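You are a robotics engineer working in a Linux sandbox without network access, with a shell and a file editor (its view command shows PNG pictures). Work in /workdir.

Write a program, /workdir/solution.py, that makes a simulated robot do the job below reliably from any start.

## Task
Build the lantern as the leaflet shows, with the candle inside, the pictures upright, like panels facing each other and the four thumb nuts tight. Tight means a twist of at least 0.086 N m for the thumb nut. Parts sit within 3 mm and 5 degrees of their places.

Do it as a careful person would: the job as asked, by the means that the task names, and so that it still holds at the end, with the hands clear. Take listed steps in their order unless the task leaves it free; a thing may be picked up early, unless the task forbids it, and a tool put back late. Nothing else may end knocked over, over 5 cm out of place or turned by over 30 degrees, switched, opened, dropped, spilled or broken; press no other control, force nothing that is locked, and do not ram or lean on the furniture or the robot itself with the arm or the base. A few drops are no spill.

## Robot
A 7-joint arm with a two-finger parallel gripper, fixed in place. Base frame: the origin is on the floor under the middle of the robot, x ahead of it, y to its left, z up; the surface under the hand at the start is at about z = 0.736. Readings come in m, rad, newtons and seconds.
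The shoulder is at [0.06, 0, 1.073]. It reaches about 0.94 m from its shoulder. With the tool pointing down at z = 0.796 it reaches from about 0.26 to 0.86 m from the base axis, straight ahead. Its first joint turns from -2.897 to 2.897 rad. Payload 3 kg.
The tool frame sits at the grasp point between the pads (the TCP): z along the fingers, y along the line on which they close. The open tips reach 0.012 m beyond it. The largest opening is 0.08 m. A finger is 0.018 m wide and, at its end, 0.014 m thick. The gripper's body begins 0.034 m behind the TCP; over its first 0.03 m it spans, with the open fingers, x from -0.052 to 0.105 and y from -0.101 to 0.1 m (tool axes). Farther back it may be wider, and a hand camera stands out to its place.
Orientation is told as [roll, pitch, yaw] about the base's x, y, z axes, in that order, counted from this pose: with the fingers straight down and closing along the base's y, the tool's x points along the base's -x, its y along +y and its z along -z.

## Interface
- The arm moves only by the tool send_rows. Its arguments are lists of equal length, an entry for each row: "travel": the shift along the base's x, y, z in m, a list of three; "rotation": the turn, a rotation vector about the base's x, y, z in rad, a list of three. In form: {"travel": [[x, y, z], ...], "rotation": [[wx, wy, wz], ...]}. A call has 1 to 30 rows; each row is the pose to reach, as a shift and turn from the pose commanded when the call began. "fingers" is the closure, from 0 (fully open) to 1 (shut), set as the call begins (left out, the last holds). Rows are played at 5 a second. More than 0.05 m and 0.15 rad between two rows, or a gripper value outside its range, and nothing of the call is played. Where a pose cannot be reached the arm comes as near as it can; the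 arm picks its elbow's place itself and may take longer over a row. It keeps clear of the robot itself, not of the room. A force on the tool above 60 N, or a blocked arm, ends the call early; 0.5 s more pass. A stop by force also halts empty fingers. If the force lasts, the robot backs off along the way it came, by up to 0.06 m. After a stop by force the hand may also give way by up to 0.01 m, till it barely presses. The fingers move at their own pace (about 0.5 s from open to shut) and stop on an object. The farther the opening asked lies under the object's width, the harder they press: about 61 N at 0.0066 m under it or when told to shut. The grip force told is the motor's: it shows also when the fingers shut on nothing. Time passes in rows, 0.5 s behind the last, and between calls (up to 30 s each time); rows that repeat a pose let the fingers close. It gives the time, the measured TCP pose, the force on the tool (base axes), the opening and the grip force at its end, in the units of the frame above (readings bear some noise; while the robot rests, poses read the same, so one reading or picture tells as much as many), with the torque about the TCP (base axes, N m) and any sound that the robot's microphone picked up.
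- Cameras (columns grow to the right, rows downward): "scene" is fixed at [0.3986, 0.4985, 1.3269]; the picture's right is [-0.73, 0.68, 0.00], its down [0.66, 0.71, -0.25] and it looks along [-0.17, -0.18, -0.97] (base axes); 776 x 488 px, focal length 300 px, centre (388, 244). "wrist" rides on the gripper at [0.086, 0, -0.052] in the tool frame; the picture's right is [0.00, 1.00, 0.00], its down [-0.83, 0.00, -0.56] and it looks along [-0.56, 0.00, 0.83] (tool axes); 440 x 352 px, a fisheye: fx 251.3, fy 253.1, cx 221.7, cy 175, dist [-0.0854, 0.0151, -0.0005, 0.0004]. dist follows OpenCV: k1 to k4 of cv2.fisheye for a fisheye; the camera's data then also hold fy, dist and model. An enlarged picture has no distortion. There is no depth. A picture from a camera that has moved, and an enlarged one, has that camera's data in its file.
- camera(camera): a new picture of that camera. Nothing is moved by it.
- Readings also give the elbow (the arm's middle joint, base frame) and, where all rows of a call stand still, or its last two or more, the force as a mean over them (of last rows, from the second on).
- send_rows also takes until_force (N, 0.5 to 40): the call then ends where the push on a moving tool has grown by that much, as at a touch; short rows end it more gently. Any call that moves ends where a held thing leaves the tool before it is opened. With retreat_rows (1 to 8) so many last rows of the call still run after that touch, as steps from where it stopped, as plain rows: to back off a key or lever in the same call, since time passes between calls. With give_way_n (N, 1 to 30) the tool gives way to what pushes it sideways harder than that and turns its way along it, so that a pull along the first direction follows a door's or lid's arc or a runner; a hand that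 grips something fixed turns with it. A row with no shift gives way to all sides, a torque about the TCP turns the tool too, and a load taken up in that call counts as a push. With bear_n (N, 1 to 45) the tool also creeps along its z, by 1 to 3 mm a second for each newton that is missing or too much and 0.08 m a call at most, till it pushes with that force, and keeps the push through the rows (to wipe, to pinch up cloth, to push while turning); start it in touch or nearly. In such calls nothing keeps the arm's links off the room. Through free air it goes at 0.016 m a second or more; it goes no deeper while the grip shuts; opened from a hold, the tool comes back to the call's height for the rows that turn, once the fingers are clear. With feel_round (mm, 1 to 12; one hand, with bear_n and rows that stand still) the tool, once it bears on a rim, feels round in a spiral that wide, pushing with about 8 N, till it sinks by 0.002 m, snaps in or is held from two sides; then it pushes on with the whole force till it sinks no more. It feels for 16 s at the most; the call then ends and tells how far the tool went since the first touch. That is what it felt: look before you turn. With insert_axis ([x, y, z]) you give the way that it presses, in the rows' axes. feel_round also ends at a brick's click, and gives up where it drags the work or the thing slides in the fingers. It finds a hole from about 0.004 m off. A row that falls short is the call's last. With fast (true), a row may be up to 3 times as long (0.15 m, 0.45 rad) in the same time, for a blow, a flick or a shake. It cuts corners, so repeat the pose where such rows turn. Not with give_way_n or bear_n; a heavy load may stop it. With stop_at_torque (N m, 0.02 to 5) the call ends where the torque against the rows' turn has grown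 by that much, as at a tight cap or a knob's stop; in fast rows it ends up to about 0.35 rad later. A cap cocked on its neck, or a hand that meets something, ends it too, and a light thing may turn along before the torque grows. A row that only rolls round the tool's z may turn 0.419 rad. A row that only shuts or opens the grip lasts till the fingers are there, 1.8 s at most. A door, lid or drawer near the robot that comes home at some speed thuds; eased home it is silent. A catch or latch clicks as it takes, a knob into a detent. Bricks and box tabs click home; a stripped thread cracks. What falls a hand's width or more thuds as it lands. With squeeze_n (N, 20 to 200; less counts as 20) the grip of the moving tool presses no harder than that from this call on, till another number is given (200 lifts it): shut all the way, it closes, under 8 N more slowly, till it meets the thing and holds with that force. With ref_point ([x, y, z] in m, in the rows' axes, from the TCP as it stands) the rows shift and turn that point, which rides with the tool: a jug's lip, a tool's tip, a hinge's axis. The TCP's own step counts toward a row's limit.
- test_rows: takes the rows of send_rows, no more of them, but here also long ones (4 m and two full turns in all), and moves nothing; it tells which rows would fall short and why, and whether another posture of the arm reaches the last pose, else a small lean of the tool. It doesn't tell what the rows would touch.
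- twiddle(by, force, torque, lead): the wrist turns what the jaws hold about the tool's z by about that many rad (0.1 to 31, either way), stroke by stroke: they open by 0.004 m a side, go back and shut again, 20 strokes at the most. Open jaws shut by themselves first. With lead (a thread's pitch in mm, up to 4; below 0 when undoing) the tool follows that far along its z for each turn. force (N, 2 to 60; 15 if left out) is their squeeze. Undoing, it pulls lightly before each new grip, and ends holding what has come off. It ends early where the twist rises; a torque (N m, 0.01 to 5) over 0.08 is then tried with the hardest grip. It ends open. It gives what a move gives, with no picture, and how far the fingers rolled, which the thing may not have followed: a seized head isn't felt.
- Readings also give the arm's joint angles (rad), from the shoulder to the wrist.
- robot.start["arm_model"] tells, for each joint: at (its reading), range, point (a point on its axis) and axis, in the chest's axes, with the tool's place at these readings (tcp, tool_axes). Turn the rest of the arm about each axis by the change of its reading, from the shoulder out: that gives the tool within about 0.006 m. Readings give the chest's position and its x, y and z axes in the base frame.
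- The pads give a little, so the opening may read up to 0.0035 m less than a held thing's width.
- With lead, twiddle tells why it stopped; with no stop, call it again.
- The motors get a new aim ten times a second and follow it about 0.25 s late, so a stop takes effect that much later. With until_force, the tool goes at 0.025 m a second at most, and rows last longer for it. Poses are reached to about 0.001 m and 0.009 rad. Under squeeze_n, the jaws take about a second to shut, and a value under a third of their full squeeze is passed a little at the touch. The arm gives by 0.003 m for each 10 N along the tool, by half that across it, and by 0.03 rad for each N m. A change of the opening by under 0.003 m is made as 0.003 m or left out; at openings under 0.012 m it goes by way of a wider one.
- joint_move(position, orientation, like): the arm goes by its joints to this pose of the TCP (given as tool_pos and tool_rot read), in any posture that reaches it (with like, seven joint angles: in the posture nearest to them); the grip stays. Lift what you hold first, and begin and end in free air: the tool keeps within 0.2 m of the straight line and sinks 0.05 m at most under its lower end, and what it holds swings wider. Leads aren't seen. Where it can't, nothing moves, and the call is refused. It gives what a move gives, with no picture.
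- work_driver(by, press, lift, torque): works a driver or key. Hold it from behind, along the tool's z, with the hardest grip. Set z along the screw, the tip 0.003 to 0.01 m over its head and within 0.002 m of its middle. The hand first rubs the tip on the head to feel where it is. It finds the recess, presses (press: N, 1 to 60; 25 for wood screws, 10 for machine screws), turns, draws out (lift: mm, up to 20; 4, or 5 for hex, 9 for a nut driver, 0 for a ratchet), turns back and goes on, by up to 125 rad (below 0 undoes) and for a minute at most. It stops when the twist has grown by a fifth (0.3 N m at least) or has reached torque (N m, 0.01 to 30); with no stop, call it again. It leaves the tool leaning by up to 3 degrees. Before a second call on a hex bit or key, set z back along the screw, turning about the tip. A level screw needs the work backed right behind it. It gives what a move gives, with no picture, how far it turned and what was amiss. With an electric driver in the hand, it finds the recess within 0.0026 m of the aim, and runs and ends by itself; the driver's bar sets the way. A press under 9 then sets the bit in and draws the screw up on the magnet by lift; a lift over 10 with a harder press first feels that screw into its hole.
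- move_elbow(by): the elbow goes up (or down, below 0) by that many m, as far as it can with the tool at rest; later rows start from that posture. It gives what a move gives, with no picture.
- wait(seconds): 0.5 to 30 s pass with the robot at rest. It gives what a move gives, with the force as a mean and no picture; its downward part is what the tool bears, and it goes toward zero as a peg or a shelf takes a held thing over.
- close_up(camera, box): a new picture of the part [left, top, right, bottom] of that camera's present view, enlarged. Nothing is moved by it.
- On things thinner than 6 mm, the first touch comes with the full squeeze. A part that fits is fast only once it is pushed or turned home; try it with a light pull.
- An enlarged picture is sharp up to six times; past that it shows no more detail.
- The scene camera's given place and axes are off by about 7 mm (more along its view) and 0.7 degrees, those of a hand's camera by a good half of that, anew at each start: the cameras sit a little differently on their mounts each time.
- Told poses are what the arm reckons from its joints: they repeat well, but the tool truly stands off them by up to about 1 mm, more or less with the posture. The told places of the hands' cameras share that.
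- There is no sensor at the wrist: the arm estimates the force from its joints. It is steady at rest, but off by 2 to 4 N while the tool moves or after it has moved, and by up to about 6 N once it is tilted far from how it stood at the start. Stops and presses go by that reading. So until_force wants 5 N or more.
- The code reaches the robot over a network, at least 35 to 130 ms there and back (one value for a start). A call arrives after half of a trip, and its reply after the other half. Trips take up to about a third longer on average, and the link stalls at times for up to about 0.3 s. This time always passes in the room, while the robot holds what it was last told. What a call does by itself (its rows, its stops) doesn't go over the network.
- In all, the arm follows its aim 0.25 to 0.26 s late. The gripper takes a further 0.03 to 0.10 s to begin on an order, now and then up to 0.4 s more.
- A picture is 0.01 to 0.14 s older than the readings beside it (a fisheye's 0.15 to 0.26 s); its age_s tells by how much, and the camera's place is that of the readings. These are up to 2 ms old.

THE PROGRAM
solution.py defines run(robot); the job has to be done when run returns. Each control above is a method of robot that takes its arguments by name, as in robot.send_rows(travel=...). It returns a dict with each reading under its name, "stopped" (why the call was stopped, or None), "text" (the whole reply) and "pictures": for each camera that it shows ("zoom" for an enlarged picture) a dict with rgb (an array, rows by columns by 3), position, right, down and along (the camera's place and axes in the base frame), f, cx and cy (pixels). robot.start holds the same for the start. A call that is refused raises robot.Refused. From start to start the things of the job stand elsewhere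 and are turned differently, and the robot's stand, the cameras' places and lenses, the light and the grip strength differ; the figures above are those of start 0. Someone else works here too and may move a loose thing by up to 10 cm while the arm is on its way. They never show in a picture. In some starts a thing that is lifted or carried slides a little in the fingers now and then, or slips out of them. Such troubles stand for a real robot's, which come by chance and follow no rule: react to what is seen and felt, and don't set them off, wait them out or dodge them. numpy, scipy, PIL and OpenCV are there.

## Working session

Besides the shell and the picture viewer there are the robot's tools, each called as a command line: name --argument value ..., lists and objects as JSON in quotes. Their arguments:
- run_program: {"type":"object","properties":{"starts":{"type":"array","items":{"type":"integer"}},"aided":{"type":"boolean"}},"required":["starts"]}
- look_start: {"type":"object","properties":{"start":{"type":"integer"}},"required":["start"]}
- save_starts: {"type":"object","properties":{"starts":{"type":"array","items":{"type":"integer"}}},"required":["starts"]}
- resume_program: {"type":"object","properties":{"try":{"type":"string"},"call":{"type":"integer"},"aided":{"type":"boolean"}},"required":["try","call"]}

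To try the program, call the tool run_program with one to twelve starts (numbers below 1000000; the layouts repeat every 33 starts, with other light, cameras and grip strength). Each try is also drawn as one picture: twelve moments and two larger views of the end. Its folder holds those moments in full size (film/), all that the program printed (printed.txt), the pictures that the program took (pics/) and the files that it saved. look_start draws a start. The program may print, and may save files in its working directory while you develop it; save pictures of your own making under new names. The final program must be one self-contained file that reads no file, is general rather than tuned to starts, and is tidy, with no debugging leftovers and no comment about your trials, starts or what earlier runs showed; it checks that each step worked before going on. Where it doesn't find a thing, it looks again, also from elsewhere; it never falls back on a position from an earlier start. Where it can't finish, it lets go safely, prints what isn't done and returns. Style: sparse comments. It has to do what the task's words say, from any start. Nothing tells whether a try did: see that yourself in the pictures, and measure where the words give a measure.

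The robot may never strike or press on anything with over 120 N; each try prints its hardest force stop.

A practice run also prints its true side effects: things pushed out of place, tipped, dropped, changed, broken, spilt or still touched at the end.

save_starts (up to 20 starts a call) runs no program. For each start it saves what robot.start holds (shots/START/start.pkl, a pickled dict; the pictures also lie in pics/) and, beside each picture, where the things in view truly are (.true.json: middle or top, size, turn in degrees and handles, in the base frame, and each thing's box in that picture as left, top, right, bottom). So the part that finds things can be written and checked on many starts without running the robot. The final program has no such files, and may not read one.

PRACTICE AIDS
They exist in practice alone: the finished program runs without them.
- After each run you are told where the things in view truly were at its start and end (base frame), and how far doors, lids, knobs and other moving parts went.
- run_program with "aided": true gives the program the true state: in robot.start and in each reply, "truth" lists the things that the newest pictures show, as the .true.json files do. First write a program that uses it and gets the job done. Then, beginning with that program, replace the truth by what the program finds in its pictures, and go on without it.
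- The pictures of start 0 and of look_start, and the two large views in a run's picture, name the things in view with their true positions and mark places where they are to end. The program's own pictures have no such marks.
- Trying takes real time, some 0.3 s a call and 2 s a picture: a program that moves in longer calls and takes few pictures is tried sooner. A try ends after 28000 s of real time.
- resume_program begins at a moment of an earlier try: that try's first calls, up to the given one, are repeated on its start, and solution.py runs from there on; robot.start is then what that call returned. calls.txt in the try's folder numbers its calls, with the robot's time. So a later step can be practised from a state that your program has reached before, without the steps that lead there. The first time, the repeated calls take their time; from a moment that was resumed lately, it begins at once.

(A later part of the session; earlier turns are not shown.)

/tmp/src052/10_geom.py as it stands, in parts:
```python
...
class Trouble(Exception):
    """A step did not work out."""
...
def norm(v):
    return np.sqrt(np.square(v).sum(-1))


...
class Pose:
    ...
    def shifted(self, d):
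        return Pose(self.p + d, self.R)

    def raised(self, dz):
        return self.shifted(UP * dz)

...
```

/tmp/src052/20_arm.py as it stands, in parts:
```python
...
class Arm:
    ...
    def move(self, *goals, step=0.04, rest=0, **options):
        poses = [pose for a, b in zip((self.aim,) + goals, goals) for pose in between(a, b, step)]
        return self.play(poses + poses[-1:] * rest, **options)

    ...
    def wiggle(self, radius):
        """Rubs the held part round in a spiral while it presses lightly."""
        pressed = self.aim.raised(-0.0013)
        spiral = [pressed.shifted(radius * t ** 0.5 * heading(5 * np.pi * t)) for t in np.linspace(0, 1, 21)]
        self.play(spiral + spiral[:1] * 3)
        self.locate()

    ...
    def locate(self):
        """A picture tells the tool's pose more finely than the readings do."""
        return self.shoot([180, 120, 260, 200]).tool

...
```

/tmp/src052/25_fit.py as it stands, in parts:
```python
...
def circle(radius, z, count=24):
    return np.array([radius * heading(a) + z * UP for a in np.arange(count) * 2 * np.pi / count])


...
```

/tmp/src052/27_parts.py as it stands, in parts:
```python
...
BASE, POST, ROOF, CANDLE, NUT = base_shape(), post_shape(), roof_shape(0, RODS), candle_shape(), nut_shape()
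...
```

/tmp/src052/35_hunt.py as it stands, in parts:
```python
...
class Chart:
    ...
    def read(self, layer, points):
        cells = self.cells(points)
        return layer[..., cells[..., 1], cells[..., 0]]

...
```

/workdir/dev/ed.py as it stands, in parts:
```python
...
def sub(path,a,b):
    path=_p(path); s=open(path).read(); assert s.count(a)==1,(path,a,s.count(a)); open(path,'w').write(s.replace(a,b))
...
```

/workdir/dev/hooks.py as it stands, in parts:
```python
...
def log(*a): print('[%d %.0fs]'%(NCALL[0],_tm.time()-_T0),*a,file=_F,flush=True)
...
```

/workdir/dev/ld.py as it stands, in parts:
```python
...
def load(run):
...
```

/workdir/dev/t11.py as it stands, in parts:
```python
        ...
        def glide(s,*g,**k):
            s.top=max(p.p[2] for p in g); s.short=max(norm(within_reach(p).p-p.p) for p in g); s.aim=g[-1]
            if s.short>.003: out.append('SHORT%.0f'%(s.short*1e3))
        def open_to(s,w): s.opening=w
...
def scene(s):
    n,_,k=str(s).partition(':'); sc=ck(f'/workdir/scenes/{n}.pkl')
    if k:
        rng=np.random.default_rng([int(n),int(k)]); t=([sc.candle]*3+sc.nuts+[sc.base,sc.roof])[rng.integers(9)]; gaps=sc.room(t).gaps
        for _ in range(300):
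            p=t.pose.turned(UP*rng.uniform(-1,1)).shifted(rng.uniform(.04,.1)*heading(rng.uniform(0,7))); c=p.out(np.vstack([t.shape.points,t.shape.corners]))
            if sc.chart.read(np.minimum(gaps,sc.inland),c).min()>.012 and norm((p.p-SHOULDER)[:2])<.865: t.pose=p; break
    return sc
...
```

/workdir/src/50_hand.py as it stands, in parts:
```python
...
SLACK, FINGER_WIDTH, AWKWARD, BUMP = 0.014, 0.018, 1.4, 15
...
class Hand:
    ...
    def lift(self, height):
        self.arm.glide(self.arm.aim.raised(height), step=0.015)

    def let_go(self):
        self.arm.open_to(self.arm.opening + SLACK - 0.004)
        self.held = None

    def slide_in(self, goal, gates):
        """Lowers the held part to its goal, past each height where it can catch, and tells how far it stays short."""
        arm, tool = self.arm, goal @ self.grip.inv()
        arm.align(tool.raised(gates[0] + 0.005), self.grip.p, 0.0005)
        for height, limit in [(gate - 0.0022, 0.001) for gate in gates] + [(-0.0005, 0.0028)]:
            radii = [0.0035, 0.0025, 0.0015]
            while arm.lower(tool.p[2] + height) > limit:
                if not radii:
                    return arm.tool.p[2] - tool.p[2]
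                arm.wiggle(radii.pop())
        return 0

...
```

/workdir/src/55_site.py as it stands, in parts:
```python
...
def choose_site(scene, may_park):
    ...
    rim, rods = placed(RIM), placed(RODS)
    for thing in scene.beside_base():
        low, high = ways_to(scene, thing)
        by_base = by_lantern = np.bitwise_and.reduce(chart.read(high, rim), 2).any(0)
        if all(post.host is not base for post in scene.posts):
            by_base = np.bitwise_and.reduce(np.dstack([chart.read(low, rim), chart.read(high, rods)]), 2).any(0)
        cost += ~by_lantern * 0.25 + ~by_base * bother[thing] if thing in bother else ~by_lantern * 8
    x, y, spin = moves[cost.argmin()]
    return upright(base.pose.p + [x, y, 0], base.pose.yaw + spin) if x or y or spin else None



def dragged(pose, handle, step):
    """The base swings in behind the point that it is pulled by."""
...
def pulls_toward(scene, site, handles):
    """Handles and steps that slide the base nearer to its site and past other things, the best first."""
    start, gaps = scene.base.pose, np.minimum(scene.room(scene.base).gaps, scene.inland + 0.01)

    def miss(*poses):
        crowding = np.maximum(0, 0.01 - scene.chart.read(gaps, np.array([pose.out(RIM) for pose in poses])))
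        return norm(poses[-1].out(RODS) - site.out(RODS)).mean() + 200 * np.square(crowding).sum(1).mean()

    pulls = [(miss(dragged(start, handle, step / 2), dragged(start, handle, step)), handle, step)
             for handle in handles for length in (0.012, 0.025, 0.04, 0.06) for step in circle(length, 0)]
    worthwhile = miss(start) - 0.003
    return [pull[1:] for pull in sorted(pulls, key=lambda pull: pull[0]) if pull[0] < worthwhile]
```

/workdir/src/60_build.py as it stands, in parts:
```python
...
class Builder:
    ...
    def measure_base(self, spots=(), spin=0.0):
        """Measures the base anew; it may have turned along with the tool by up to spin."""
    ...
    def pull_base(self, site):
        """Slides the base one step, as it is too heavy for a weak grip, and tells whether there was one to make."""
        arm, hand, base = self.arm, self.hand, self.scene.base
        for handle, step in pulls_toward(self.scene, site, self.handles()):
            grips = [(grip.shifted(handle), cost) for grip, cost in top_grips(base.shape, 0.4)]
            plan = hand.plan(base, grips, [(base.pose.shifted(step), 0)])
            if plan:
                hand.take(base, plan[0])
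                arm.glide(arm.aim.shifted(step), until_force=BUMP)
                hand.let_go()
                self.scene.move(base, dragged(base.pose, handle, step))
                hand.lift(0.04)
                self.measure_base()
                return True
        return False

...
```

```bash
cd /workdir && cat dev/build.sh; cat > dev/e12.py <<'E'

def main(robot):
    arm=Arm(robot); arm.aim=arm.locate()
    def test(tag):
        arm.move(arm.aim.raised(0.015),rest=4); f=arm.reply['contact_force']; print(tag,f,arm.opening)
        if f[2]>-7: return True
        arm.move(arm.aim.raised(-0.015),rest=2)
    if test('plain'): return
    arm.open_to(0.05)
    if test('wide'): return
    arm.wiggle(0.004)
    if test('wiggle'): return
    arm.move(arm.aim.shifted(0.015*arm.aim.R[:,0]),rest=2)
    if test('x'): return
    arm.move(arm.aim.raised(-0.005),rest=2)
    if test('down'): return
E
dev/build.sh e12; grep -n "^89[3-6]" runs/053_start1185/calls.txt | cut -c1-200
```

```text
#!/bin/sh
cd /workdir
if [ -z "$1" ]; then cat src/*.py > solution.py; else cat src/*.py dev/hooks.py dev/$1.py > solution.py; fi
python3 -m py_compile solution.py
893:893 1472.8 s send_rows
894:894 1472.9 s close_up
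895:895 1474.3 s send_rows
896:896 1475.9 s send_rows
```

resume_program --try "053_start1185" --call 895 --aided true

```text
start 1185: the program ran to its end; ended at 1489 s after 9 calls; force stops 1, the hardest at 60 N; side effects: none; picture: runs/054_start1185/film.png
truly, at the start (base frame, m): lantern base middle [0.631, -0.662, 0.827], turned -75.0 degrees; battery candle middle [0.386, -0.644, 0.779], turned 57.0 degrees; lantern roof middle [0.349, -0.44, 0.768], turned -84.0 degrees; grooved post middle [0.504, -0.415, 0.816], turned -74.0 degrees; red lantern panel middle [0.53, -0.515, 0.814], turned -74.0 degrees; grooved post middle [0.547, -0.403, 0.816], turned -74.0 degrees; cream lantern panel middle [0.574, -0.502, 0.814], turned -74.0 degrees; grooved post middle [0.591, -0.391, 0.816], turned -74.0 degrees; red lantern panel middle [0.617, -0.49, 0.814], turned -74.0 degrees; grooved post middle [0.634, -0.378, 0.816], turned -74.0 degrees; cream lantern panel middle [0.66, -0.478, 0.814], turned -74.0 degrees; thumb nut middle [0.382, -0.697, 0.755], turned -174.0 degrees; thumb nut middle [0.443, -0.387, 0.755], turned 113.0 degrees; thumb nut middle [0.468, -0.727, 0.755], turned 33.0 degrees; thumb nut middle [0.471, -0.683, 0.755], turned 86.0 degrees; clay teapot middle [0.348, -0.289, 0.769], turned -84.0 degrees
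truly, at the end (base frame, m): lantern base middle [0.412, -0.653, 0.827], turned -104.0 degrees; battery candle middle [0.412, -0.653, 0.799], turned 47.0 degrees; lantern roof middle [0.349, -0.44, 0.768], turned -84.0 degrees; grooved post middle [0.451, -0.716, 0.828], turned -12.0 degrees; red lantern panel middle [0.526, -0.51, 0.814], turned -76.0 degrees; grooved post middle [0.547, -0.397, 0.816], turned -62.0 degrees; cream lantern panel middle [0.57, -0.499, 0.814], turned -76.0 degrees; grooved post middle [0.591, -0.387, 0.816], turned -76.0 degrees; red lantern panel middle [0.614, -0.487, 0.814], turned -76.0 degrees; grooved post middle [0.635, -0.376, 0.816], turned -76.0 degrees; cream lantern panel middle [0.657, -0.477, 0.814], turned -76.0 degrees; thumb nut middle [0.359, -0.773, 0.755], turned -116.0 degrees; thumb nut middle [0.443, -0.387, 0.755], turned 113.0 degrees; thumb nut middle [0.461, -0.502, 0.755], turned 120.0 degrees; thumb nut middle [0.46, -0.452, 0.755], turned -90.0 degrees; parts rack middle [0.585, -0.458, 0.762], turned -76.0 degrees
plain [-2.6, -0.3, -12.6] 0.0159
wide [0.3, -1.0, -11.1] 0.0503
wiggle [-0.2, -1.6, 1.4] 0.0503
```

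```bash
cd /workdir; grep -l "take lantern$\|take lantern " runs/0[34]*/log.txt | head; grep -h "take .*" runs/033*/log.txt | sed 's/.*take/take/' | sort | uniq -c; python3 - <<'E'
import pickle,glob,re
import numpy as np
for f in sorted(glob.glob('/workdir/runs/03[3-9]*/log.pkl')):
    try: d=pickle.load(open(f,'rb'))
    except Exception: continue
    def val(t,k): return np.array(eval(re.search(k+r': (\[.*?\]|[\d.]+)',t).group(1)))
    v=[val(t,'contact_force')[2] for c,t in d.get('texts',[]) if .021<val(t,'grip_width')<.025 and val(t,'finger_force')>10]
    if v and min(v)<-12: print(f.split('/')[-2],sorted(v)[:6])
E
```

```text
runs/033_start16/log.txt
runs/033_start24/log.txt
runs/033_start9/log.txt
runs/035_start1030/log.txt
runs/042_start1056/log.txt
runs/049_start1136/log.txt
      1 take BASE 0.83 [0.1, 0.6, 0.0] [0.0, 0.0, -0.1]
      1 take BASE 0.85 [0.2, 0.3, 0.0] [0.0, 0.0, -0.4]
      1 take BASE 0.85 [0.3, -0.1, 0.0] [0.0, 0.0, -1.7]
      1 take BASE 0.86 [-1.0, 0.7, 0.0] [0.0, 0.0, -0.9]
      1 take BASE 0.86 [0.2, 0.1, 0.0] [0.0, 0.0, -0.8]
      1 take BASE 0.87 [-0.7, 0.3, 0.0] [0.0, 0.0, 1.2]
      1 take BASE 0.88 [0.0, 0.0, 0.0] [0.0, 0.0, -0.0]
      1 take BASE 0.88 [0.1, 0.5, 0.0] [0.0, 0.0, 1.2]
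      1 take BASE 0.90 [-0.1, -0.4, 0.0] [0.0, 0.0, 0.1]
      1 take CANDLE 0.72 [0.2, 0.3, 0.0] [0.0, 0.0, 0.0]
      1 take CANDLE 0.74 [0.2, 0.0, 0.0] [0.0, 0.0, 0.0]
      1 take CANDLE 0.76 [0.6, -0.1, 0.0] [0.0, 0.0, 0.0]
      1 take CANDLE 0.79 [0.2, 0.3, 0.0] [-0.0, -0.0, 2.2]
      1 take CANDLE 0.81 [-0.5, 0.8, 0.0] [0.0, 0.0, 0.0]
      1 take CANDLE 0.86 [-0.3, 0.6, 0.0] [0.0, 0.0, 0.0]
      1 take CANDLE 0.86 [-0.7, 1.1, 0.0] [0.0, 0.0, 0.0]
      1 take CANDLE 0.86 [-1.4, 0.1, 0.0] [0.0, 0.0, 0.0]
      1 take CANDLE 0.86 [0.4, 0.8, 0.0] [0.0, 0.0, 0.0]
      1 take CANDLE 0.86 [0.9, 0.6, 0.0] [0.0, 0.0, 0.0]
      1 take CANDLE 0.87 [1.7, -0.3, 0.0] [0.0, -0.0, 0.5]
      1 take CANDLE 0.88 [-0.3, 0.9, 0.0] [0.0, 0.0, 0.0]
      1 take CANDLE 0.88 [1.6, 0.2, 0.0] [0.0, 0.0, 0.0]
      1 take CANDLE 0.90 [-0.9, 0.3, 0.0] [0.0, 0.0, 0.0]
      1 take CANDLE 0.90 [0.6, -1.3, 0.0] [0.0, 0.0, 0.0]
      1 take CANDLE 0.91 [-0.8, 0.1, 0.0] [0.0, 0.0, 0.0]
      1 take CANDLE 0.91 [0.1, 0.2, 0.0] [0.0, 0.0, 0.0]
      1 take CANDLE 0.93 [0.3, 0.9, 0.0] [0.0, 0.0, 0.0]
      1 take CANDLE 0.94 [-0.1, 1.2, 0.0] [0.0, 0.0, 0.0]
      1 take LANTERN 0.59 [-0.9, -0.3, 0.0] [-0.0, 0.0, -0.2]
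      1 take LANTERN 0.66 [-0.0, 0.1, 0.0] [0.0, 0.0, -0.4]
      1 take LANTERN 0.69 [-0.1, -0.3, 0.0] [0.0, 0.0, -0.5]
      1 take LANTERN 0.71 [0.2, 0.3, 0.0] [0.0, 0.0, -0.2]
      1 take LANTERN 0.79 [-0.8, 0.5, 0.0] [-0.0, 0.0, 0.4]
      1 take NUT 0.03 [-4.0, -4.2, 0.0] [0.0, 0.0, -55.0]
      1 take NUT 0.04 [3.4, 1.2, 0.0] [-0.0, -0.0, 40.0]
      1 take NUT 0.07 [4.6, 5.1, 0.0] [-0.0, 0.0, 102.7]
      1 take NUT 0.10 [0.7, 4.8, 0.0] [-0.0, 0.0, 307.9]
      1 take NUT 0.53 [-0.4, 2.1, 0.0] [0.0, 0.0, 0.0]
      1 take NUT 0.55 [-0.7, 0.5, 0.0] [0.0, -0.0, -14.6]
      1 take NUT 0.56 [6.3, -0.6, 0.0] [-0.0, 0.0, 28.2]
      1 take NUT 0.59 [0.5, 0.6, 0.0] [-0.0, 0.0, -8.9]
      1 take NUT 0.59 [0.6, 0.9, 0.0] [-0.0, -0.0, 5.0]
      1 take NUT 0.59 [5.2, 1.6, 0.0] [0.0, -0.0, -3.3]
      1 take NUT 0.60 [-0.6, 0.1, 0.0] [-0.0, 0.0, 23.3]
      1 take NUT 0.60 [1.3, -0.1, 0.0] [-0.0, 0.0, 18.2]
      1 take NUT 0.61 [-1.2, 0.1, 0.0] [0.0, 0.0, -25.0]
      1 take NUT 0.61 [0.1, -0.7, 0.0] [-0.0, -0.0, -8.0]
      1 take NUT 0.62 [-0.5, 0.3, 0.0] [0.0, 0.0, -0.0]
      1 take NUT 0.62 [-0.7, -1.3, 0.0] [0.0, 0.0, 22.4]
      1 take NUT 0.63 [0.2, 0.7, 0.0] [0.0, 0.0, 20.2]
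      1 take NUT 0.63 [0.8, -0.8, 0.0] [-0.0, -0.0, -9.5]
      1 take NUT 0.64 [0.2, 3.7, 0.0] [0.0, 0.0, -16.5]
      1 take NUT 0.65 [-0.0, 0.2, 0.0] [-0.0, -0.0, 9.1]
      1 take NUT 0.65 [0.5, -0.3, 0.0] [0.0, 0.0, 20.7]
      1 take NUT 0.65 [0.7, 0.4, 0.0] [-0.0, -0.0, -33.8]
      1 take NUT 0.66 [-1.7, 0.4, 0.0] [-0.0, -0.0, 47.6]
      1 take NUT 0.66 [0.1, 0.0, 0.0] [0.0, -0.0, 11.9]
      1 take NUT 0.66 [0.5, 0.6, 0.0] [0.0, 0.0, 2.8]
      1 take NUT 0.66 [0.7, -0.5, 0.0] [0.0, 0.0, 0.0]
      1 take NUT 0.66 [4.6, 0.2, 0.0] [-0.0, 0.0, -1.6]
      1 take NUT 0.67 [-0.0, -0.6, 0.0] [0.0, 0.0, -0.0]
      1 take NUT 0.67 [-0.7, 0.2, 0.0] [0.0, -0.0, -17.9]
      1 take NUT 0.67 [0.1, 0.4, 0.0] [0.0, -0.0, 16.5]
      1 take NUT 0.67 [0.5, 0.3, 0.0] [0.0, 0.0, -19.4]
      1 take NUT 0.67 [1.0, -0.8, 0.0] [-0.0, 0.0, 23.5]
      1 take NUT 0.68 [-0.1, 0.2, 0.0] [0.0, 0.0, 0.0]
      1 take NUT 0.68 [-0.1, 0.6, 0.0] [0.0, 0.0, -0.0]
      1 take NUT 0.68 [1.6, -1.4, 0.0] [-0.0, -0.0, -13.3]
      1 take NUT 0.69 [-1.0, -0.0, 0.0] [-0.0, -0.0, 19.9]
      1 take NUT 0.69 [0.3, 0.6, 0.0] [-0.0, 0.0, 22.3]
      1 take NUT 0.70 [-0.1, 1.3, 0.0] [-0.0, -0.0, -16.3]
      1 take NUT 0.70 [0.1, -0.1, 0.0] [0.0, -0.0, 12.6]
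      1 take NUT 0.70 [0.1, 0.8, 0.0] [0.0, 0.0, 0.0]
      1 take NUT 0.70 [0.2, 0.2, 0.0] [0.0, 0.0, -0.0]
      1 take NUT 0.70 [0.3, -0.3, 0.0] [-0.0, -0.0, -5.0]
      1 take NUT 0.71 [-2.4, -4.0, 0.0] [-0.0, 0.0, 16.7]
      1 take NUT 0.71 [0.3, -0.6, 0.0] [-0.0, -0.0, 7.3]
      1 take NUT 0.71 [0.3, -0.9, 0.0] [0.0, 0.0, 0.0]
      1 take NUT 0.71 [0.5, -1.5, 0.0] [0.0, -0.0, -14.2]
      1 take NUT 0.72 [-0.3, 0.3, 0.0] [0.0, 0.0, 0.0]
      1 take NUT 0.72 [-0.5, -0.1, 0.0] [-0.0, 0.0, 19.6]
      1 take NUT 0.72 [-0.5, 0.0, 0.0] [0.0, 0.0, -5.8]
      1 take NUT 0.72 [-0.6, 0.6, 0.0] [-0.0, 0.0, -9.3]
      1 take NUT 0.73 [-0.2, -0.1, 0.0] [-0.0, -0.0, -17.6]
      1 take NUT 0.73 [-0.8, 1.0, 0.0] [0.0, -0.0, -0.1]
      1 take NUT 0.73 [0.0, -0.9, 0.0] [0.0, 0.0, 0.0]
      1 take NUT 0.73 [0.1, -0.3, 0.0] [0.0, 0.0, 0.0]
      1 take NUT 0.73 [0.3, -0.2, 0.0] [0.0, -0.0, -3.5]
      1 take NUT 0.73 [0.3, 0.5, 0.0] [-0.0, -0.0, -18.7]
      1 take NUT 0.73 [0.8, 0.0, 0.0] [0.0, 0.0, 0.0]
      1 take NUT 0.73 [1.0, -1.2, 0.0] [0.0, 0.0, -0.0]
      1 take NUT 0.74 [-0.1, 0.7, 0.0] [-0.0, 0.0, -5.1]
      1 take NUT 0.74 [-0.9, 1.4, 0.0] [0.0, 0.0, 0.0]
      1 take NUT 0.74 [0.4, -0.8, 0.0] [0.0, 0.0, -0.0]
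      1 take NUT 0.74 [1.4, -0.4, 0.0] [0.0, 0.0, -0.0]
      1 take NUT 0.75 [-0.1, 0.8, 0.0] [0.0, 0.0, -9.6]
      1 take NUT 0.75 [-0.3, -0.1, 0.0] [-0.0, 0.0, -16.1]
      1 take NUT 0.75 [-0.4, -0.2, 0.0] [-0.0, -0.0, -10.7]
      1 take NUT 0.75 [-0.6, -0.7, 0.0] [0.0, 0.0, 0.0]
      1 take NUT 0.75 [-0.6, 0.6, 0.0] [0.0, -0.0, 1.5]
      1 take NUT 0.75 [0.5, -0.9, 0.0] [-0.0, 0.0, 10.1]
      1 take NUT 0.75 [0.9, -0.2, 0.0] [-0.0, 0.0, 14.0]
      1 take NUT 0.76 [-0.1, 0.6, 0.0] [0.0, -0.0, 18.9]
      1 take NUT 0.76 [-0.5, 0.1, 0.0] [0.0, -0.0, 3.9]
      1 take NUT 0.76 [-0.9, 0.7, 0.0] [-0.0, 0.0, 5.3]
      1 take NUT 0.76 [0.1, 0.2, 0.0] [-0.0, 0.0, -20.8]
      1 take NUT 0.76 [0.2, -0.1, 0.0] [0.0, 0.0, -0.0]
      1 take NUT 0.76 [0.4, 0.6, 0.0] [0.0, -0.0, -1.1]
      1 take NUT 0.77 [-0.1, -0.4, 0.0] [0.0, 0.0, -0.0]
      1 take NUT 0.77 [-0.8, -1.1, 0.0] [0.0, 0.0, -0.5]
      1 take NUT 0.77 [0.3, -0.7, 0.0] [-0.0, -0.0, 28.4]
      1 take NUT 0.78 [-0.2, 0.3, 0.0] [-0.0, 0.0, -27.0]
      1 take NUT 0.78 [0.2, 1.2, 0.0] [0.0, 0.0, 0.0]
      1 take NUT 0.79 [-0.4, 0.1, 0.0] [0.0, 0.0, -0.0]
      1 take NUT 0.79 [0.3, -0.2, 0.0] [0.0, 0.0, -0.0]
      1 take NUT 0.79 [0.3, 0.5, 0.0] [0.0, -0.0, -17.1]
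      1 take NUT 0.79 [0.5, -1.1, 0.0] [0.0, 0.0, -0.6]
      1 take NUT 0.80 [-0.2, 0.1, 0.0] [0.0, -0.0, -3.8]
      1 take NUT 0.80 [0.1, 0.8, 0.0] [-0.0, -0.0, -5.0]
      1 take NUT 0.80 [0.4, -0.7, 0.0] [0.0, 0.0, -0.0]
      1 take NUT 0.80 [0.4, 0.3, 0.0] [0.0, 0.0, -0.0]
      1 take NUT 0.82 [-0.2, 0.5, 0.0] [0.0, -0.0, -2.1]
      1 take NUT 0.82 [0.5, -2.4, 0.0] [0.0, 0.0, 0.0]
      1 take NUT 0.82 [0.8, -0.0, 0.0] [0.0, -0.0, -0.8]
      1 take NUT 0.83 [-0.3, 0.2, 0.0] [0.0, 0.0, 0.0]
      1 take NUT 0.86 [-0.2, 0.3, 0.0] [0.0, 0.0, -4.6]
      1 take NUT 0.87 [0.1, 0.6, 0.0] [0.0, -0.0, -18.7]
      1 take NUT 0.89 [-0.4, 0.8, 0.0] [-0.0, -0.0, 6.9]
      1 take PANEL 0.69 [-0.8, -1.4, 0.0] [4.4, -5.6, 3.4]
      1 take PANEL 0.69 [0.4, 0.7, -0.0] [26.7, -0.3, -17.7]
      1 take PANEL 0.71 [0.3, -0.2, 0.0] [-28.6, 34.6, -9.6]
      1 take PANEL 0.71 [0.8, -0.3, -0.0] [1.3, -1.7, -0.7]
      1 take PANEL 0.72 [0.5, -0.8, 0.0] [-1.4, 1.7, 0.2]
      1 take PANEL 0.74 [1.0, -0.8, -0.0] [0.5, -0.4, 4.2]
      1 take PANEL 0.76 [0.8, -1.6, -0.0] [2.0, -1.6, 6.7]
      1 take PANEL 0.76 [1.0, -0.1, -0.0] [0.4, -0.3, 0.5]
      1 take PANEL 0.78 [0.3, -0.1, -0.0] [0.5, -0.6, 1.0]
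      1 take PANEL 0.79 [-0.3, -0.0, -0.0] [0.0, -0.2, 0.9]
      1 take PANEL 0.80 [-0.2, -0.3, 0.0] [-2.2, -0.3, 3.4]
      1 take PANEL 0.80 [-0.3, -0.2, 0.0] [2.4, 0.3, -5.4]
      1 take PANEL 0.80 [-0.7, -0.4, 0.0] [1.0, -4.9, -0.2]
      1 take PANEL 0.80 [0.2, -1.8, -0.0] [33.9, -5.1, -8.9]
      1 take PANEL 0.80 [0.2, 0.3, 0.0] [5.6, -0.8, 0.9]
      1 take PANEL 0.81 [-0.5, -0.5, 0.0] [-0.9, -0.1, -1.3]
      1 take PANEL 0.81 [0.1, 0.2, 0.0] [4.5, -0.6, -2.6]
      1 take PANEL 0.82 [-0.4, -2.0, -0.0] [5.7, -4.9, 14.2]
      1 take PANEL 0.82 [0.0, -1.5, -0.0] [20.4, -3.1, -3.3]
      1 take PANEL 0.82 [0.2, 0.5, 0.0] [6.6, -0.9, 0.6]
      1 take PANEL 0.84 [-0.0, -0.4, -0.0] [2.6, -2.6, -6.6]
      1 take PANEL 0.85 [-0.4, 0.1, 0.0] [-0.1, 0.4, -0.3]
      1 take PANEL 0.86 [0.3, 0.1, 0.0] [22.5, -22.8, 1.5]
      1 take PANEL 0.87 [-0.2, -0.2, -0.0] [6.0, 0.0, -15.8]
      1 take PANEL 0.87 [-0.3, -0.3, 0.0] [-0.1, -0.0, -4.2]
      1 take PANEL 0.87 [0.1, -0.3, -0.0] [7.4, -7.6, -0.5]
      1 take PANEL 0.87 [0.1, 0.2, -0.0] [9.4, -0.0, -9.0]
      1 take PANEL 0.87 [0.2, -0.2, -0.0] [10.2, -10.4, -1.1]
      1 take PANEL 0.88 [-0.3, -0.2, 0.0] [1.7, -0.3, -0.5]
      1 take PANEL 0.88 [-0.4, -0.0, -0.0] [0.6, 0.1, -2.6]
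      1 take PANEL 0.88 [0.2, -0.1, 0.0] [9.0, -1.2, -0.2]
      1 take PANEL 0.88 [0.3, 0.2, -0.0] [-0.2, 0.9, -2.3]
      1 take PANEL 0.90 [0.0, -1.0, -0.0] [13.1, -1.9, -3.8]
      1 take POST 0.88 [-0.3, 0.0, -0.0] [3.4, 2.0, 5.6]
      1 take POST 0.89 [0.2, -0.1, -0.0] [2.8, -8.8, 3.5]
      1 take POST 0.91 [-0.2, -0.8, -0.0] [-1.1, -3.4, 5.6]
      1 take POST 0.91 [0.0, -0.2, -0.0] [0.2, -5.4, -0.6]
      1 take POST 0.91 [0.5, -0.1, 0.0] [1.0, -6.2, 2.2]
      1 take POST 0.92 [-0.2, -0.4, 0.0] [0.3, -6.4, 10.6]
      1 take POST 0.92 [-0.4, 0.3, 0.0] [-6.5, -1.2, 0.6]
      1 take POST 0.92 [0.1, 0.4, 0.0] [4.6, 0.8, -4.8]
      1 take POST 0.92 [0.2, -0.2, 0.0] [3.5, -2.9, -2.6]
      1 take POST 0.93 [-0.1, 0.3, 0.0] [5.5, 0.5, 4.9]
      1 take POST 0.93 [-0.3, -0.4, 0.0] [0.1, -3.9, -2.8]
      1 take POST 0.93 [0.1, 0.0, 0.0] [1.8, 1.6, 2.7]
      1 take POST 0.93 [0.1, 0.1, 0.0] [4.4, 3.4, 9.0]
      1 take POST 0.93 [0.2, 0.3, -0.0] [5.5, 1.2, 0.9]
      1 take POST 0.94 [-0.1, -0.6, -0.0] [-1.5, 1.2, 8.0]
      1 take POST 0.94 [-0.2, -0.2, -0.0] [3.7, 3.7, 1.8]
      1 take POST 0.94 [-0.3, -0.2, -0.0] [1.8, -5.6, -1.5]
      1 take POST 0.94 [-1.0, -0.3, -0.0] [4.8, 6.0, -2.2]
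      1 take POST 0.95 [0.1, 0.1, 0.0] [3.1, 0.9, -2.7]
      1 take POST 0.95 [0.1, 0.2, -0.0] [1.8, -0.4, -8.0]
      1 take POST 0.95 [0.2, -0.4, -0.0] [2.3, -5.7, 15.1]
      1 take POST 0.95 [0.3, -0.3, -0.0] [2.8, -5.3, 1.1]
      1 take POST 0.95 [0.3, 0.6, -0.0] [1.9, -5.6, -1.8]
      1 take POST 0.96 [0.0, 0.7, 0.0] [8.2, -4.3, 7.4]
      1 take POST 0.96 [0.2, -0.2, 0.0] [0.0, -1.8, -11.0]
      1 take POST 0.96 [0.2, 0.2, -0.0] [0.7, -2.7, -1.3]
      1 take POST 0.97 [-0.0, 0.6, 0.0] [1.4, -0.4, 0.5]
      1 take POST 0.97 [-0.1, -0.1, -0.0] [1.7, -1.5, -5.5]
      1 take POST 0.97 [-0.1, 0.2, -0.1] [1.3, -1.5, 8.0]
      1 take POST 0.97 [-0.9, -0.6, 0.0] [4.2, 3.4, -5.8]
      1 take POST 0.97 [0.2, -0.3, -0.0] [0.8, 1.4, -3.7]
      1 take POST 0.97 [0.8, 0.1, -0.0] [8.5, 0.9, -1.8]
      1 take POST 0.98 [-0.0, 0.2, 0.0] [1.9, -2.2, 5.9]
      1 take POST 0.98 [-0.2, -0.8, -0.0] [1.6, 0.7, -8.7]
      1 take POST 0.98 [0.1, -1.0, 0.0] [5.9, -3.0, -0.9]
      1 take POST 0.98 [0.3, -0.1, -0.0] [-3.5, -2.0, -10.2]
      1 take POST 0.98 [0.9, -1.2, -0.1] [3.6, -1.1, 9.9]
      1 take POST 0.98 [1.0, -1.0, -0.1] [7.4, -1.5, 6.0]
      1 take POST 0.98 [1.1, -0.4, 0.0] [11.6, 0.4, -6.8]
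      1 take POST 0.98 [1.1, -0.9, -0.0] [6.8, -3.7, 7.2]
      1 take POST 0.98 [1.1, -1.1, -0.1] [5.6, -5.6, 2.1]
      1 take POST 0.99 [-0.4, 0.3, -0.0] [4.5, 0.4, -5.7]
      1 take POST 0.99 [0.2, -1.1, -0.0] [3.6, -1.6, -1.1]
      1 take POST 0.99 [0.4, -0.1, 0.0] [-1.1, -6.0, -1.2]
      1 take POST 0.99 [0.4, -0.9, -0.0] [5.2, -1.3, 0.8]
      1 take ROOF 0.48 [2.5, -0.5, 0.0] [0.0, 0.0, -1.6]
      1 take ROOF 0.66 [-1.0, 0.5, 0.0] [0.0, 0.0, -1.1]
      1 take ROOF 0.74 [0.1, -0.7, 0.0] [0.0, 0.0, -1.1]
      1 take ROOF 0.75 [0.0, -0.4, 0.0] [0.0, 0.0, -0.6]
      1 take ROOF 0.80 [0.4, 0.1, 0.0] [0.0, 0.0, -1.0]
      1 take ROOF 0.81 [0.3, -0.7, 0.0] [0.0, 0.0, -0.2]
      1 take ROOF 0.83 [0.1, -0.1, 0.0] [0.0, 0.0, -0.5]
      1 take ROOF 0.92 [0.3, -0.5, 0.0] [0.0, 0.0, -1.1]
      5 take a candle
     11 take a post
      9 take base
     19 take candle
      5 take lantern
     95 take nut
     33 take panel
     45 take post
      8 take roof
      4 take the nut is not where it was
033_start16 [np.float64(-17.6), np.float64(-16.9), np.float64(-16.7), np.float64(-15.7), np.float64(-1.5), np.float64(-1.3)]
033_start24 [np.float64(-17.4), np.float64(-16.6), np.float64(-15.4), np.float64(-14.0), np.float64(-12.6), np.float64(-1.8)]
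033_start9 [np.float64(-19.4), np.float64(-19.3), np.float64(-18.7), np.float64(-15.1), np.float64(-13.7), np.float64(-1.1)]
035_start1030 [np.float64(-16.9), np.float64(-16.9), np.float64(-16.0), np.float64(-15.8), np.float64(-13.8), np.float64(-1.7)]
```

```bash
cd /workdir && PYTHONPATH=dev python3 - <<'E'
from ed import *
sub('60','''                arm.glide(arm.aim.shifted(step), until_force=BUMP)
                hand.let_go()
                self.scene.move(base, dragged(base.pose, handle, step))
                hand.lift(0.04)
                self.measure_base()
                return True
''','''                made = hand.drag(step)
                self.scene.move(base, dragged(base.pose, handle, made))
                self.measure_base()
                if norm(made - step) > 0.015:
                    raise Trouble(f"the {base.name} does not slide")
                return True
''')
sub('60','''one to make."""
        arm, hand, base = self.arm, self.hand, self.scene.base
''','''one to make."""
        hand, base = self.hand, self.scene.base
''')
sub('50','''    def slide_in(self, goal, gates):''','''    def drag(self, step):
        """Bears part of the held thing's weight, slides it, comes free of it and tells how far it went."""
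        arm, start = self.arm, self.arm.tool.p
        arm.move(arm.aim.raised(0.001 if self.held.shape is BASE else 0.004), rest=2)
        arm.move(arm.aim.shifted(step), rest=4, until_force=BUMP)
        self.let_go()
        for _ in range(3):
            self.lift(0.04)
            if arm.reply["contact_force"][2] > -8:
                return (arm.tool.p - start) * [1, 1, 0]
            self.lift(-0.04)
            arm.wiggle(0.004)
        raise Trouble("the base hangs on a finger")

    def slide_in(self, goal, gates):''')
sub('55','''if x or y or spin else None



def dragged''','''if x or y or spin else None


def dragged''')
sub('55','''    """Handles and steps that slide the base nearer to its site and past other things, the best first."""''','''    """Handles and steps that slide the base nearer to its site, the best first; a push on a rod would jam it."""''')
sub('55','''for step in circle(length, 0)]
''','''for step in circle(length, 0)
             if step @ start.R @ handle > -0.025 * length]
''')
E
tail -c 200 src/55_site.py | cat -A | tail -5; tail -c 100 src/50_hand.py | cat -A | tail -4; cat dev/t11.py
```

```text
, 0)$
             if step @ start.R @ handle > -0.025 * length]$
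    worthwhile = miss(start) - 0.003$
    return [pull[1:] for pull in sorted(pulls, key=lambda pull: pull[0]) if pull[0] < worthwhile]$
$
                break$
        raise Trouble(f"there is no way to take a {things[0].name}")$
$
$
"""dry run of the planner on saved scenes. N:k = perturbed start; DROP=n: n random drops of the last nut"""
from off import *
import re
def builder(sc,out):
    class A:
        aim=tool_pose(sc.middle+UP*.35,bearing(sc.middle)); opening=.03
        def glide(s,*g,**k):
            s.top=max(p.p[2] for p in g); s.short=max(norm(within_reach(p).p-p.p) for p in g); s.aim=g[-1]
            if s.short>.003: out.append('SHORT%.0f'%(s.short*1e3))
        def open_to(s,w): s.opening=w
        def raise_elbow(s):pass
        square_elbow=raise_elbow
    a=A(); b=Builder(a,sc); h=b.hand
    def clr(t,tool): return sc.room(t).clearance(tool,WIDTH[t.shape]+.012)*1e3
    def take(t,g):
        a.opening=WIDTH[t.shape]+SLACK; h.travel((t.pose@g).raised(.04)); a.aim=t.pose@g; a.opening=WIDTH[t.shape]
        out.append('%s(%.0f°,%.0f'%(t.name[:3] if t.shape is not NUT or t.standing else 'n%d'%sc.nuts.index(t),np.degrees(np.pi-a.aim.tilt),clr(t,a.aim))); h.held,h.grip,t.host=t,g.inv(),None
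    def sd(goal):
        t=h.held; h.travel((goal@h.grip.inv()).raised(.02)); tool=goal@h.grip.inv()
        out.append('>%.0f°,%.0f h%.0f d%.0f %s)'%(np.degrees(np.pi-tool.tilt),clr(t,tool),(a.top-tool.p[2])*1e3,norm(goal.p-t.pose.p)*1e3,'up' if goal.tilt<.5 else 'LIE'))
        sc.move(t,goal); h.held=None; a.aim=tool.raised(.04)
    def install(things,slots):
        if b.occupant(things,slots[0],.002): return
        s=sc.base.pose.inv()@h.take_one([t for t in things if t.host is not sc.base],[sc.base.pose@q for q in slots],GATES[things[0].shape][0]+.016); t=h.held; tool=sc.base.pose@s@h.grip.inv(); h.travel(tool.raised(GATES[t.shape][0]+.014))
        out.append('>%.0f°,%.0f)'%(np.degrees(np.pi-tool.tilt),clr(t,tool)))
        if t.shape is NUT:
            w=[strain(sc.room(t),tool_pose(tool.p,middle_yaw(tool.p)+y),.028,.004) for y in np.linspace(-HALF_ROLL,HALF_ROLL,9)]
            if max(w)>3: out.append('SWEEP%s'%np.round(w,1))
        t.pose,t.host=sc.base.pose@s,sc.base; h.held=None; a.aim=tool.raised(.04)
    rng=np.random.default_rng(1); pb=b.pull_base
    def mb():
        g=sc.chart.read(sc.room(sc.base).gaps,sc.base.pose.out(RIM)).min()
        if g<=0: out.append('TOUCH')
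        sc.move(sc.base,sc.base.pose.turned(UP*rng.normal(0,.02),a.aim.p))
    def pull(site):
        r=pb(site)
        if not r: out.append('Site%.0f'%(1e3*norm(site.out(RODS)-sc.base.pose.out(RODS)).max()))
        return r
    b.pull_base=pull
    h.take=take; h.set_down=sd; h.sense_grip=lambda:0; b.measure_base=mb; b.install=install; b.tighten=lambda n:0
    b.screw_on=lambda rod: install(sc.nuts,[upright(rod+UP*(ROOF_TOP+THREAD),y) for y in TURNS])
    return b
def attempt(b,act,args,out):
    for b.hand.doubts in range(5):
        try:
            if b.hand.doubts: b.bring_base()
            act(*args); return True
        except Trouble as e: out.append('TROUBLE%d %s;'%(b.hand.doubts,str(e)[9:22]))
    out.append('STUCK')
def brief(out):
    if not os.environ.get('FULL'): return 'moves %d'%sum('(' in o for o in out)+' early '+''.join(o[:2] for o in out[:out.index('|') if '|' in out else 99] if '(' in o)+' tight %d '%sum(bool(re.search(r'°,[02]\b',o)) for o in out)+' '.join(o for o in out if o[0] in 'ST')
    return re.sub(r'(pos|pan|roo|nut)\([026]°,(2|4|8|14|22|34)>[06]°,(8|14|22|34)\) ?','',' '.join(out).replace(' >','>'))
def dry(sc,name):
    out=[]; b=builder(sc,out); im=None; olds=[sc.base.pose.out(SQUARE*.07)]
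    for nm,act,args in b.steps():
        last=[n for n in sc.nuts if not n.host]
        if os.environ.get('POST'): last=[p for p in sc.posts if p.host is sc.rack]
        if len(last)==1 and os.environ.get('DROP'): return drops(sc,b,last[0],act,args,out,name)
        if not attempt(b,act,args,out): break
        if nm=='base': im=plot(sc,olds)
        if act==b.make_room: out.append('|')
    return brief(out),im if im is not None else plot(sc)
def drops(sc,b,n,act,args,out,name):
    rng=np.random.default_rng([int(name),int(os.environ.get('SEED',0))]); keep=[(t,t.pose,t.host) for t in sc.things]; room=sc.room(n); im=plot(sc); res=''; o=n.middle
    solid=Room(sc.chart,sc.z,sc.fixed*(sc.fixed!=np.float32(CLUTTER_HEIGHT)),sc.shapes(n)).heights; gaps=room.gaps
    while len(res)<int(os.environ['DROP']):
        for t,p,h in keep: t.pose,t.host=p,h
        sc.site=None
        u=np.clip(rng.uniform(-.6,1.4),0,1); c=o+u*(sc.base.pose.p-o)+rng.normal(0,.06,3); loc=sc.base.pose.into(c); roof=np.abs(loc[:2]).max()<.064; c[2]=sc.z+ROOF_TOP*roof
        p=upright(c,rng.uniform(0,7))@on_its_side(NUT); k=p.out(NUT.corners)
        if n.shape is POST:
            c[2]=sc.z; p=upright(c,rng.uniform(0,7))@on_its_side(POST); h=sc.chart.read(room.heights,p.out(POST.points))
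            if h.max()>.026 or (h>h.max()-.002).mean()<.55 or sc.chart.read(sc.inland,c)<0.01: continue
            n.pose=p.raised(h.max()); n.host=None; p=handier_end(room,n)
        elif sc.chart.read(solid,k).max()>(ROOF_TOP+.004)*roof or sc.chart.read(sc.inland,c)<0 or (not roof and sc.chart.read(gaps,c)<.002) or norm((c-SHOULDER)[:2])>.87: continue
        n.pose=p; del out[:]; ok=attempt(b,act,args,out); r='X' if not ok else 'L' if any('lan' in x for x in out) else 'd' if any('TROU' in x for x in out) else '.'; res+=r
        if r!='.' and os.environ.get('FULL'): print('  ',r,c.round(3),brief(out))
        q=sc.chart.cells(c); cv2.circle(im,(int(q[0]-40),int(sc.chart.size-1-q[1]-40)),4,{'X':(0,0,255),'L':(0,165,255),'d':(255,0,255),'.':(255,255,255)}[r],-1)
    return res,im
def scene(s):
    n,_,k=str(s).partition(':'); sc=ck(f'/workdir/scenes/{n}.pkl')
    if k:
        rng=np.random.default_rng([int(n),int(k)]); t=([sc.candle]*3+sc.nuts+[sc.base,sc.roof])[rng.integers(9)]; gaps=sc.room(t).gaps
        for _ in range(300):
            p=t.pose.turned(UP*rng.uniform(-1,1)).shifted(rng.uniform(.04,.1)*heading(rng.uniform(0,7))); c=p.out(np.vstack([t.shape.points,t.shape.corners]))
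            if sc.chart.read(np.minimum(gaps,sc.inland),c).min()>.012 and norm((p.p-SHOULDER)[:2])<.865: t.pose=p; break
    return sc
def job(s):
    t=time.time(); o,im=dry(scene(s),s); print(s,round(time.time()-t),o,flush=True); return im
if __name__=='__main__':
    import multiprocessing as mp
    cv2.setNumThreads(0); names=sys.argv[1:] or S
    mont(mp.Pool(2).map(job,names,1),4,'/workdir/v/a.png',.9,names)
```

```bash
cd /workdir && echo >> src/55_site.py && tail -c 30 src/55_site.py | cat -A; python3 - <<'E'
s=open('/workdir/dev/t11.py').read()
s=s.replace("    b.pull_base=pull\n","""    b.pull_base=pull
    def drag(step): a.aim=a.aim.shifted(step).raised(.04); h.held=None; return step
    h.drag=drag
""")
open('/workdir/dev/t11.py','w').write(s)
E
dev/build.sh; cd dev; timeout 560 python3 t11.py 0 1 2 3 4 5 6 7 8 9 10 11 12 13 14 15 2>&1 | tail -20
```

```text
]) if pull[0] < worthwhile]$
$
$
1 18 moves 21 early cacan1n3 tight 6 SHORT15
0 20 moves 22 early babaca tight 5 Site8
2 24 moves 24 early n2n3bababaca tight 5 Site4
3 23 moves 25 early babacaca tight 4 Site5
5 14 moves 20 early ca tight 4 
4 26 moves 23 early n1n3bababaca tight 6 Site3
7 14 moves 20 early ca tight 5 SHORT6
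6 31 moves 26 early can0n1babababaca tight 7 Site7
8 28 moves 26 early can2bababacan3 tight 5 Site7
9 29 moves 26 early can2babababaca tight 6 Site6
10 23 moves 23 early babaca tight 4 Site6
11 29 moves 24 early can2bababaca tight 6 Site6
12 27 moves 27 early n0n1babababacaca tight 4 Site5
13 43 moves 26 early can0n1n2n3bababaca tight 5 Site9 SHORT4
14 34 moves 35 early n0n1n2bababababababaca tight 4 Site7 Site7 TROUBLE0 no way to tak; Site6
15 23 moves 25 early n3bababaca tight 4 Site8
```

```bash
cd /workdir/dev; timeout 570 python3 t11.py 16 17 18 19 20 21 22 23 25 26 27 28 29 30 31 32 2>&1 | tail -20
```

```text
17 20 moves 23 early n1n3babaca tight 7 Site5
16 29 moves 27 early can2bababababacan3 tight 5 Site9
18 14 moves 19 early ca tight 4 
19 16 moves 20 early can0n3 tight 5 
21 25 moves 25 early n3babababaca tight 6 Site9
20 51 moves 27 early can0n2n3babababacan1 tight 4 Site3
22 15 moves 21 early can0n2 tight 4 
23 14 moves 19 early can2 tight 5 
25 24 moves 25 early n1babababaca tight 4 Site5
27 19 moves 22 early can0n2 tight 5 
26 29 moves 25 early n0n2bababaca tight 7 Site5
28 16 moves 21 early ca tight 4 SHORT12
29 36 moves 26 early n0n1n2bababacaca tight 4 Site8 SHORT9
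31 22 moves 25 early n1n2bababaca tight 4 Site2
30 46 moves 37 early n3bacan0n2n3babababababababaca tight 6 Site27 Site5 TROUBLE0 no way to tak; Site19
32 22 moves 24 early bababaca tight 4 Site7
```

```bash
cd /workdir && dev/build.sh e0; df -h /workdir | tail -1
```

```text
/dev/vda        252G   26G   56G  32% /
```

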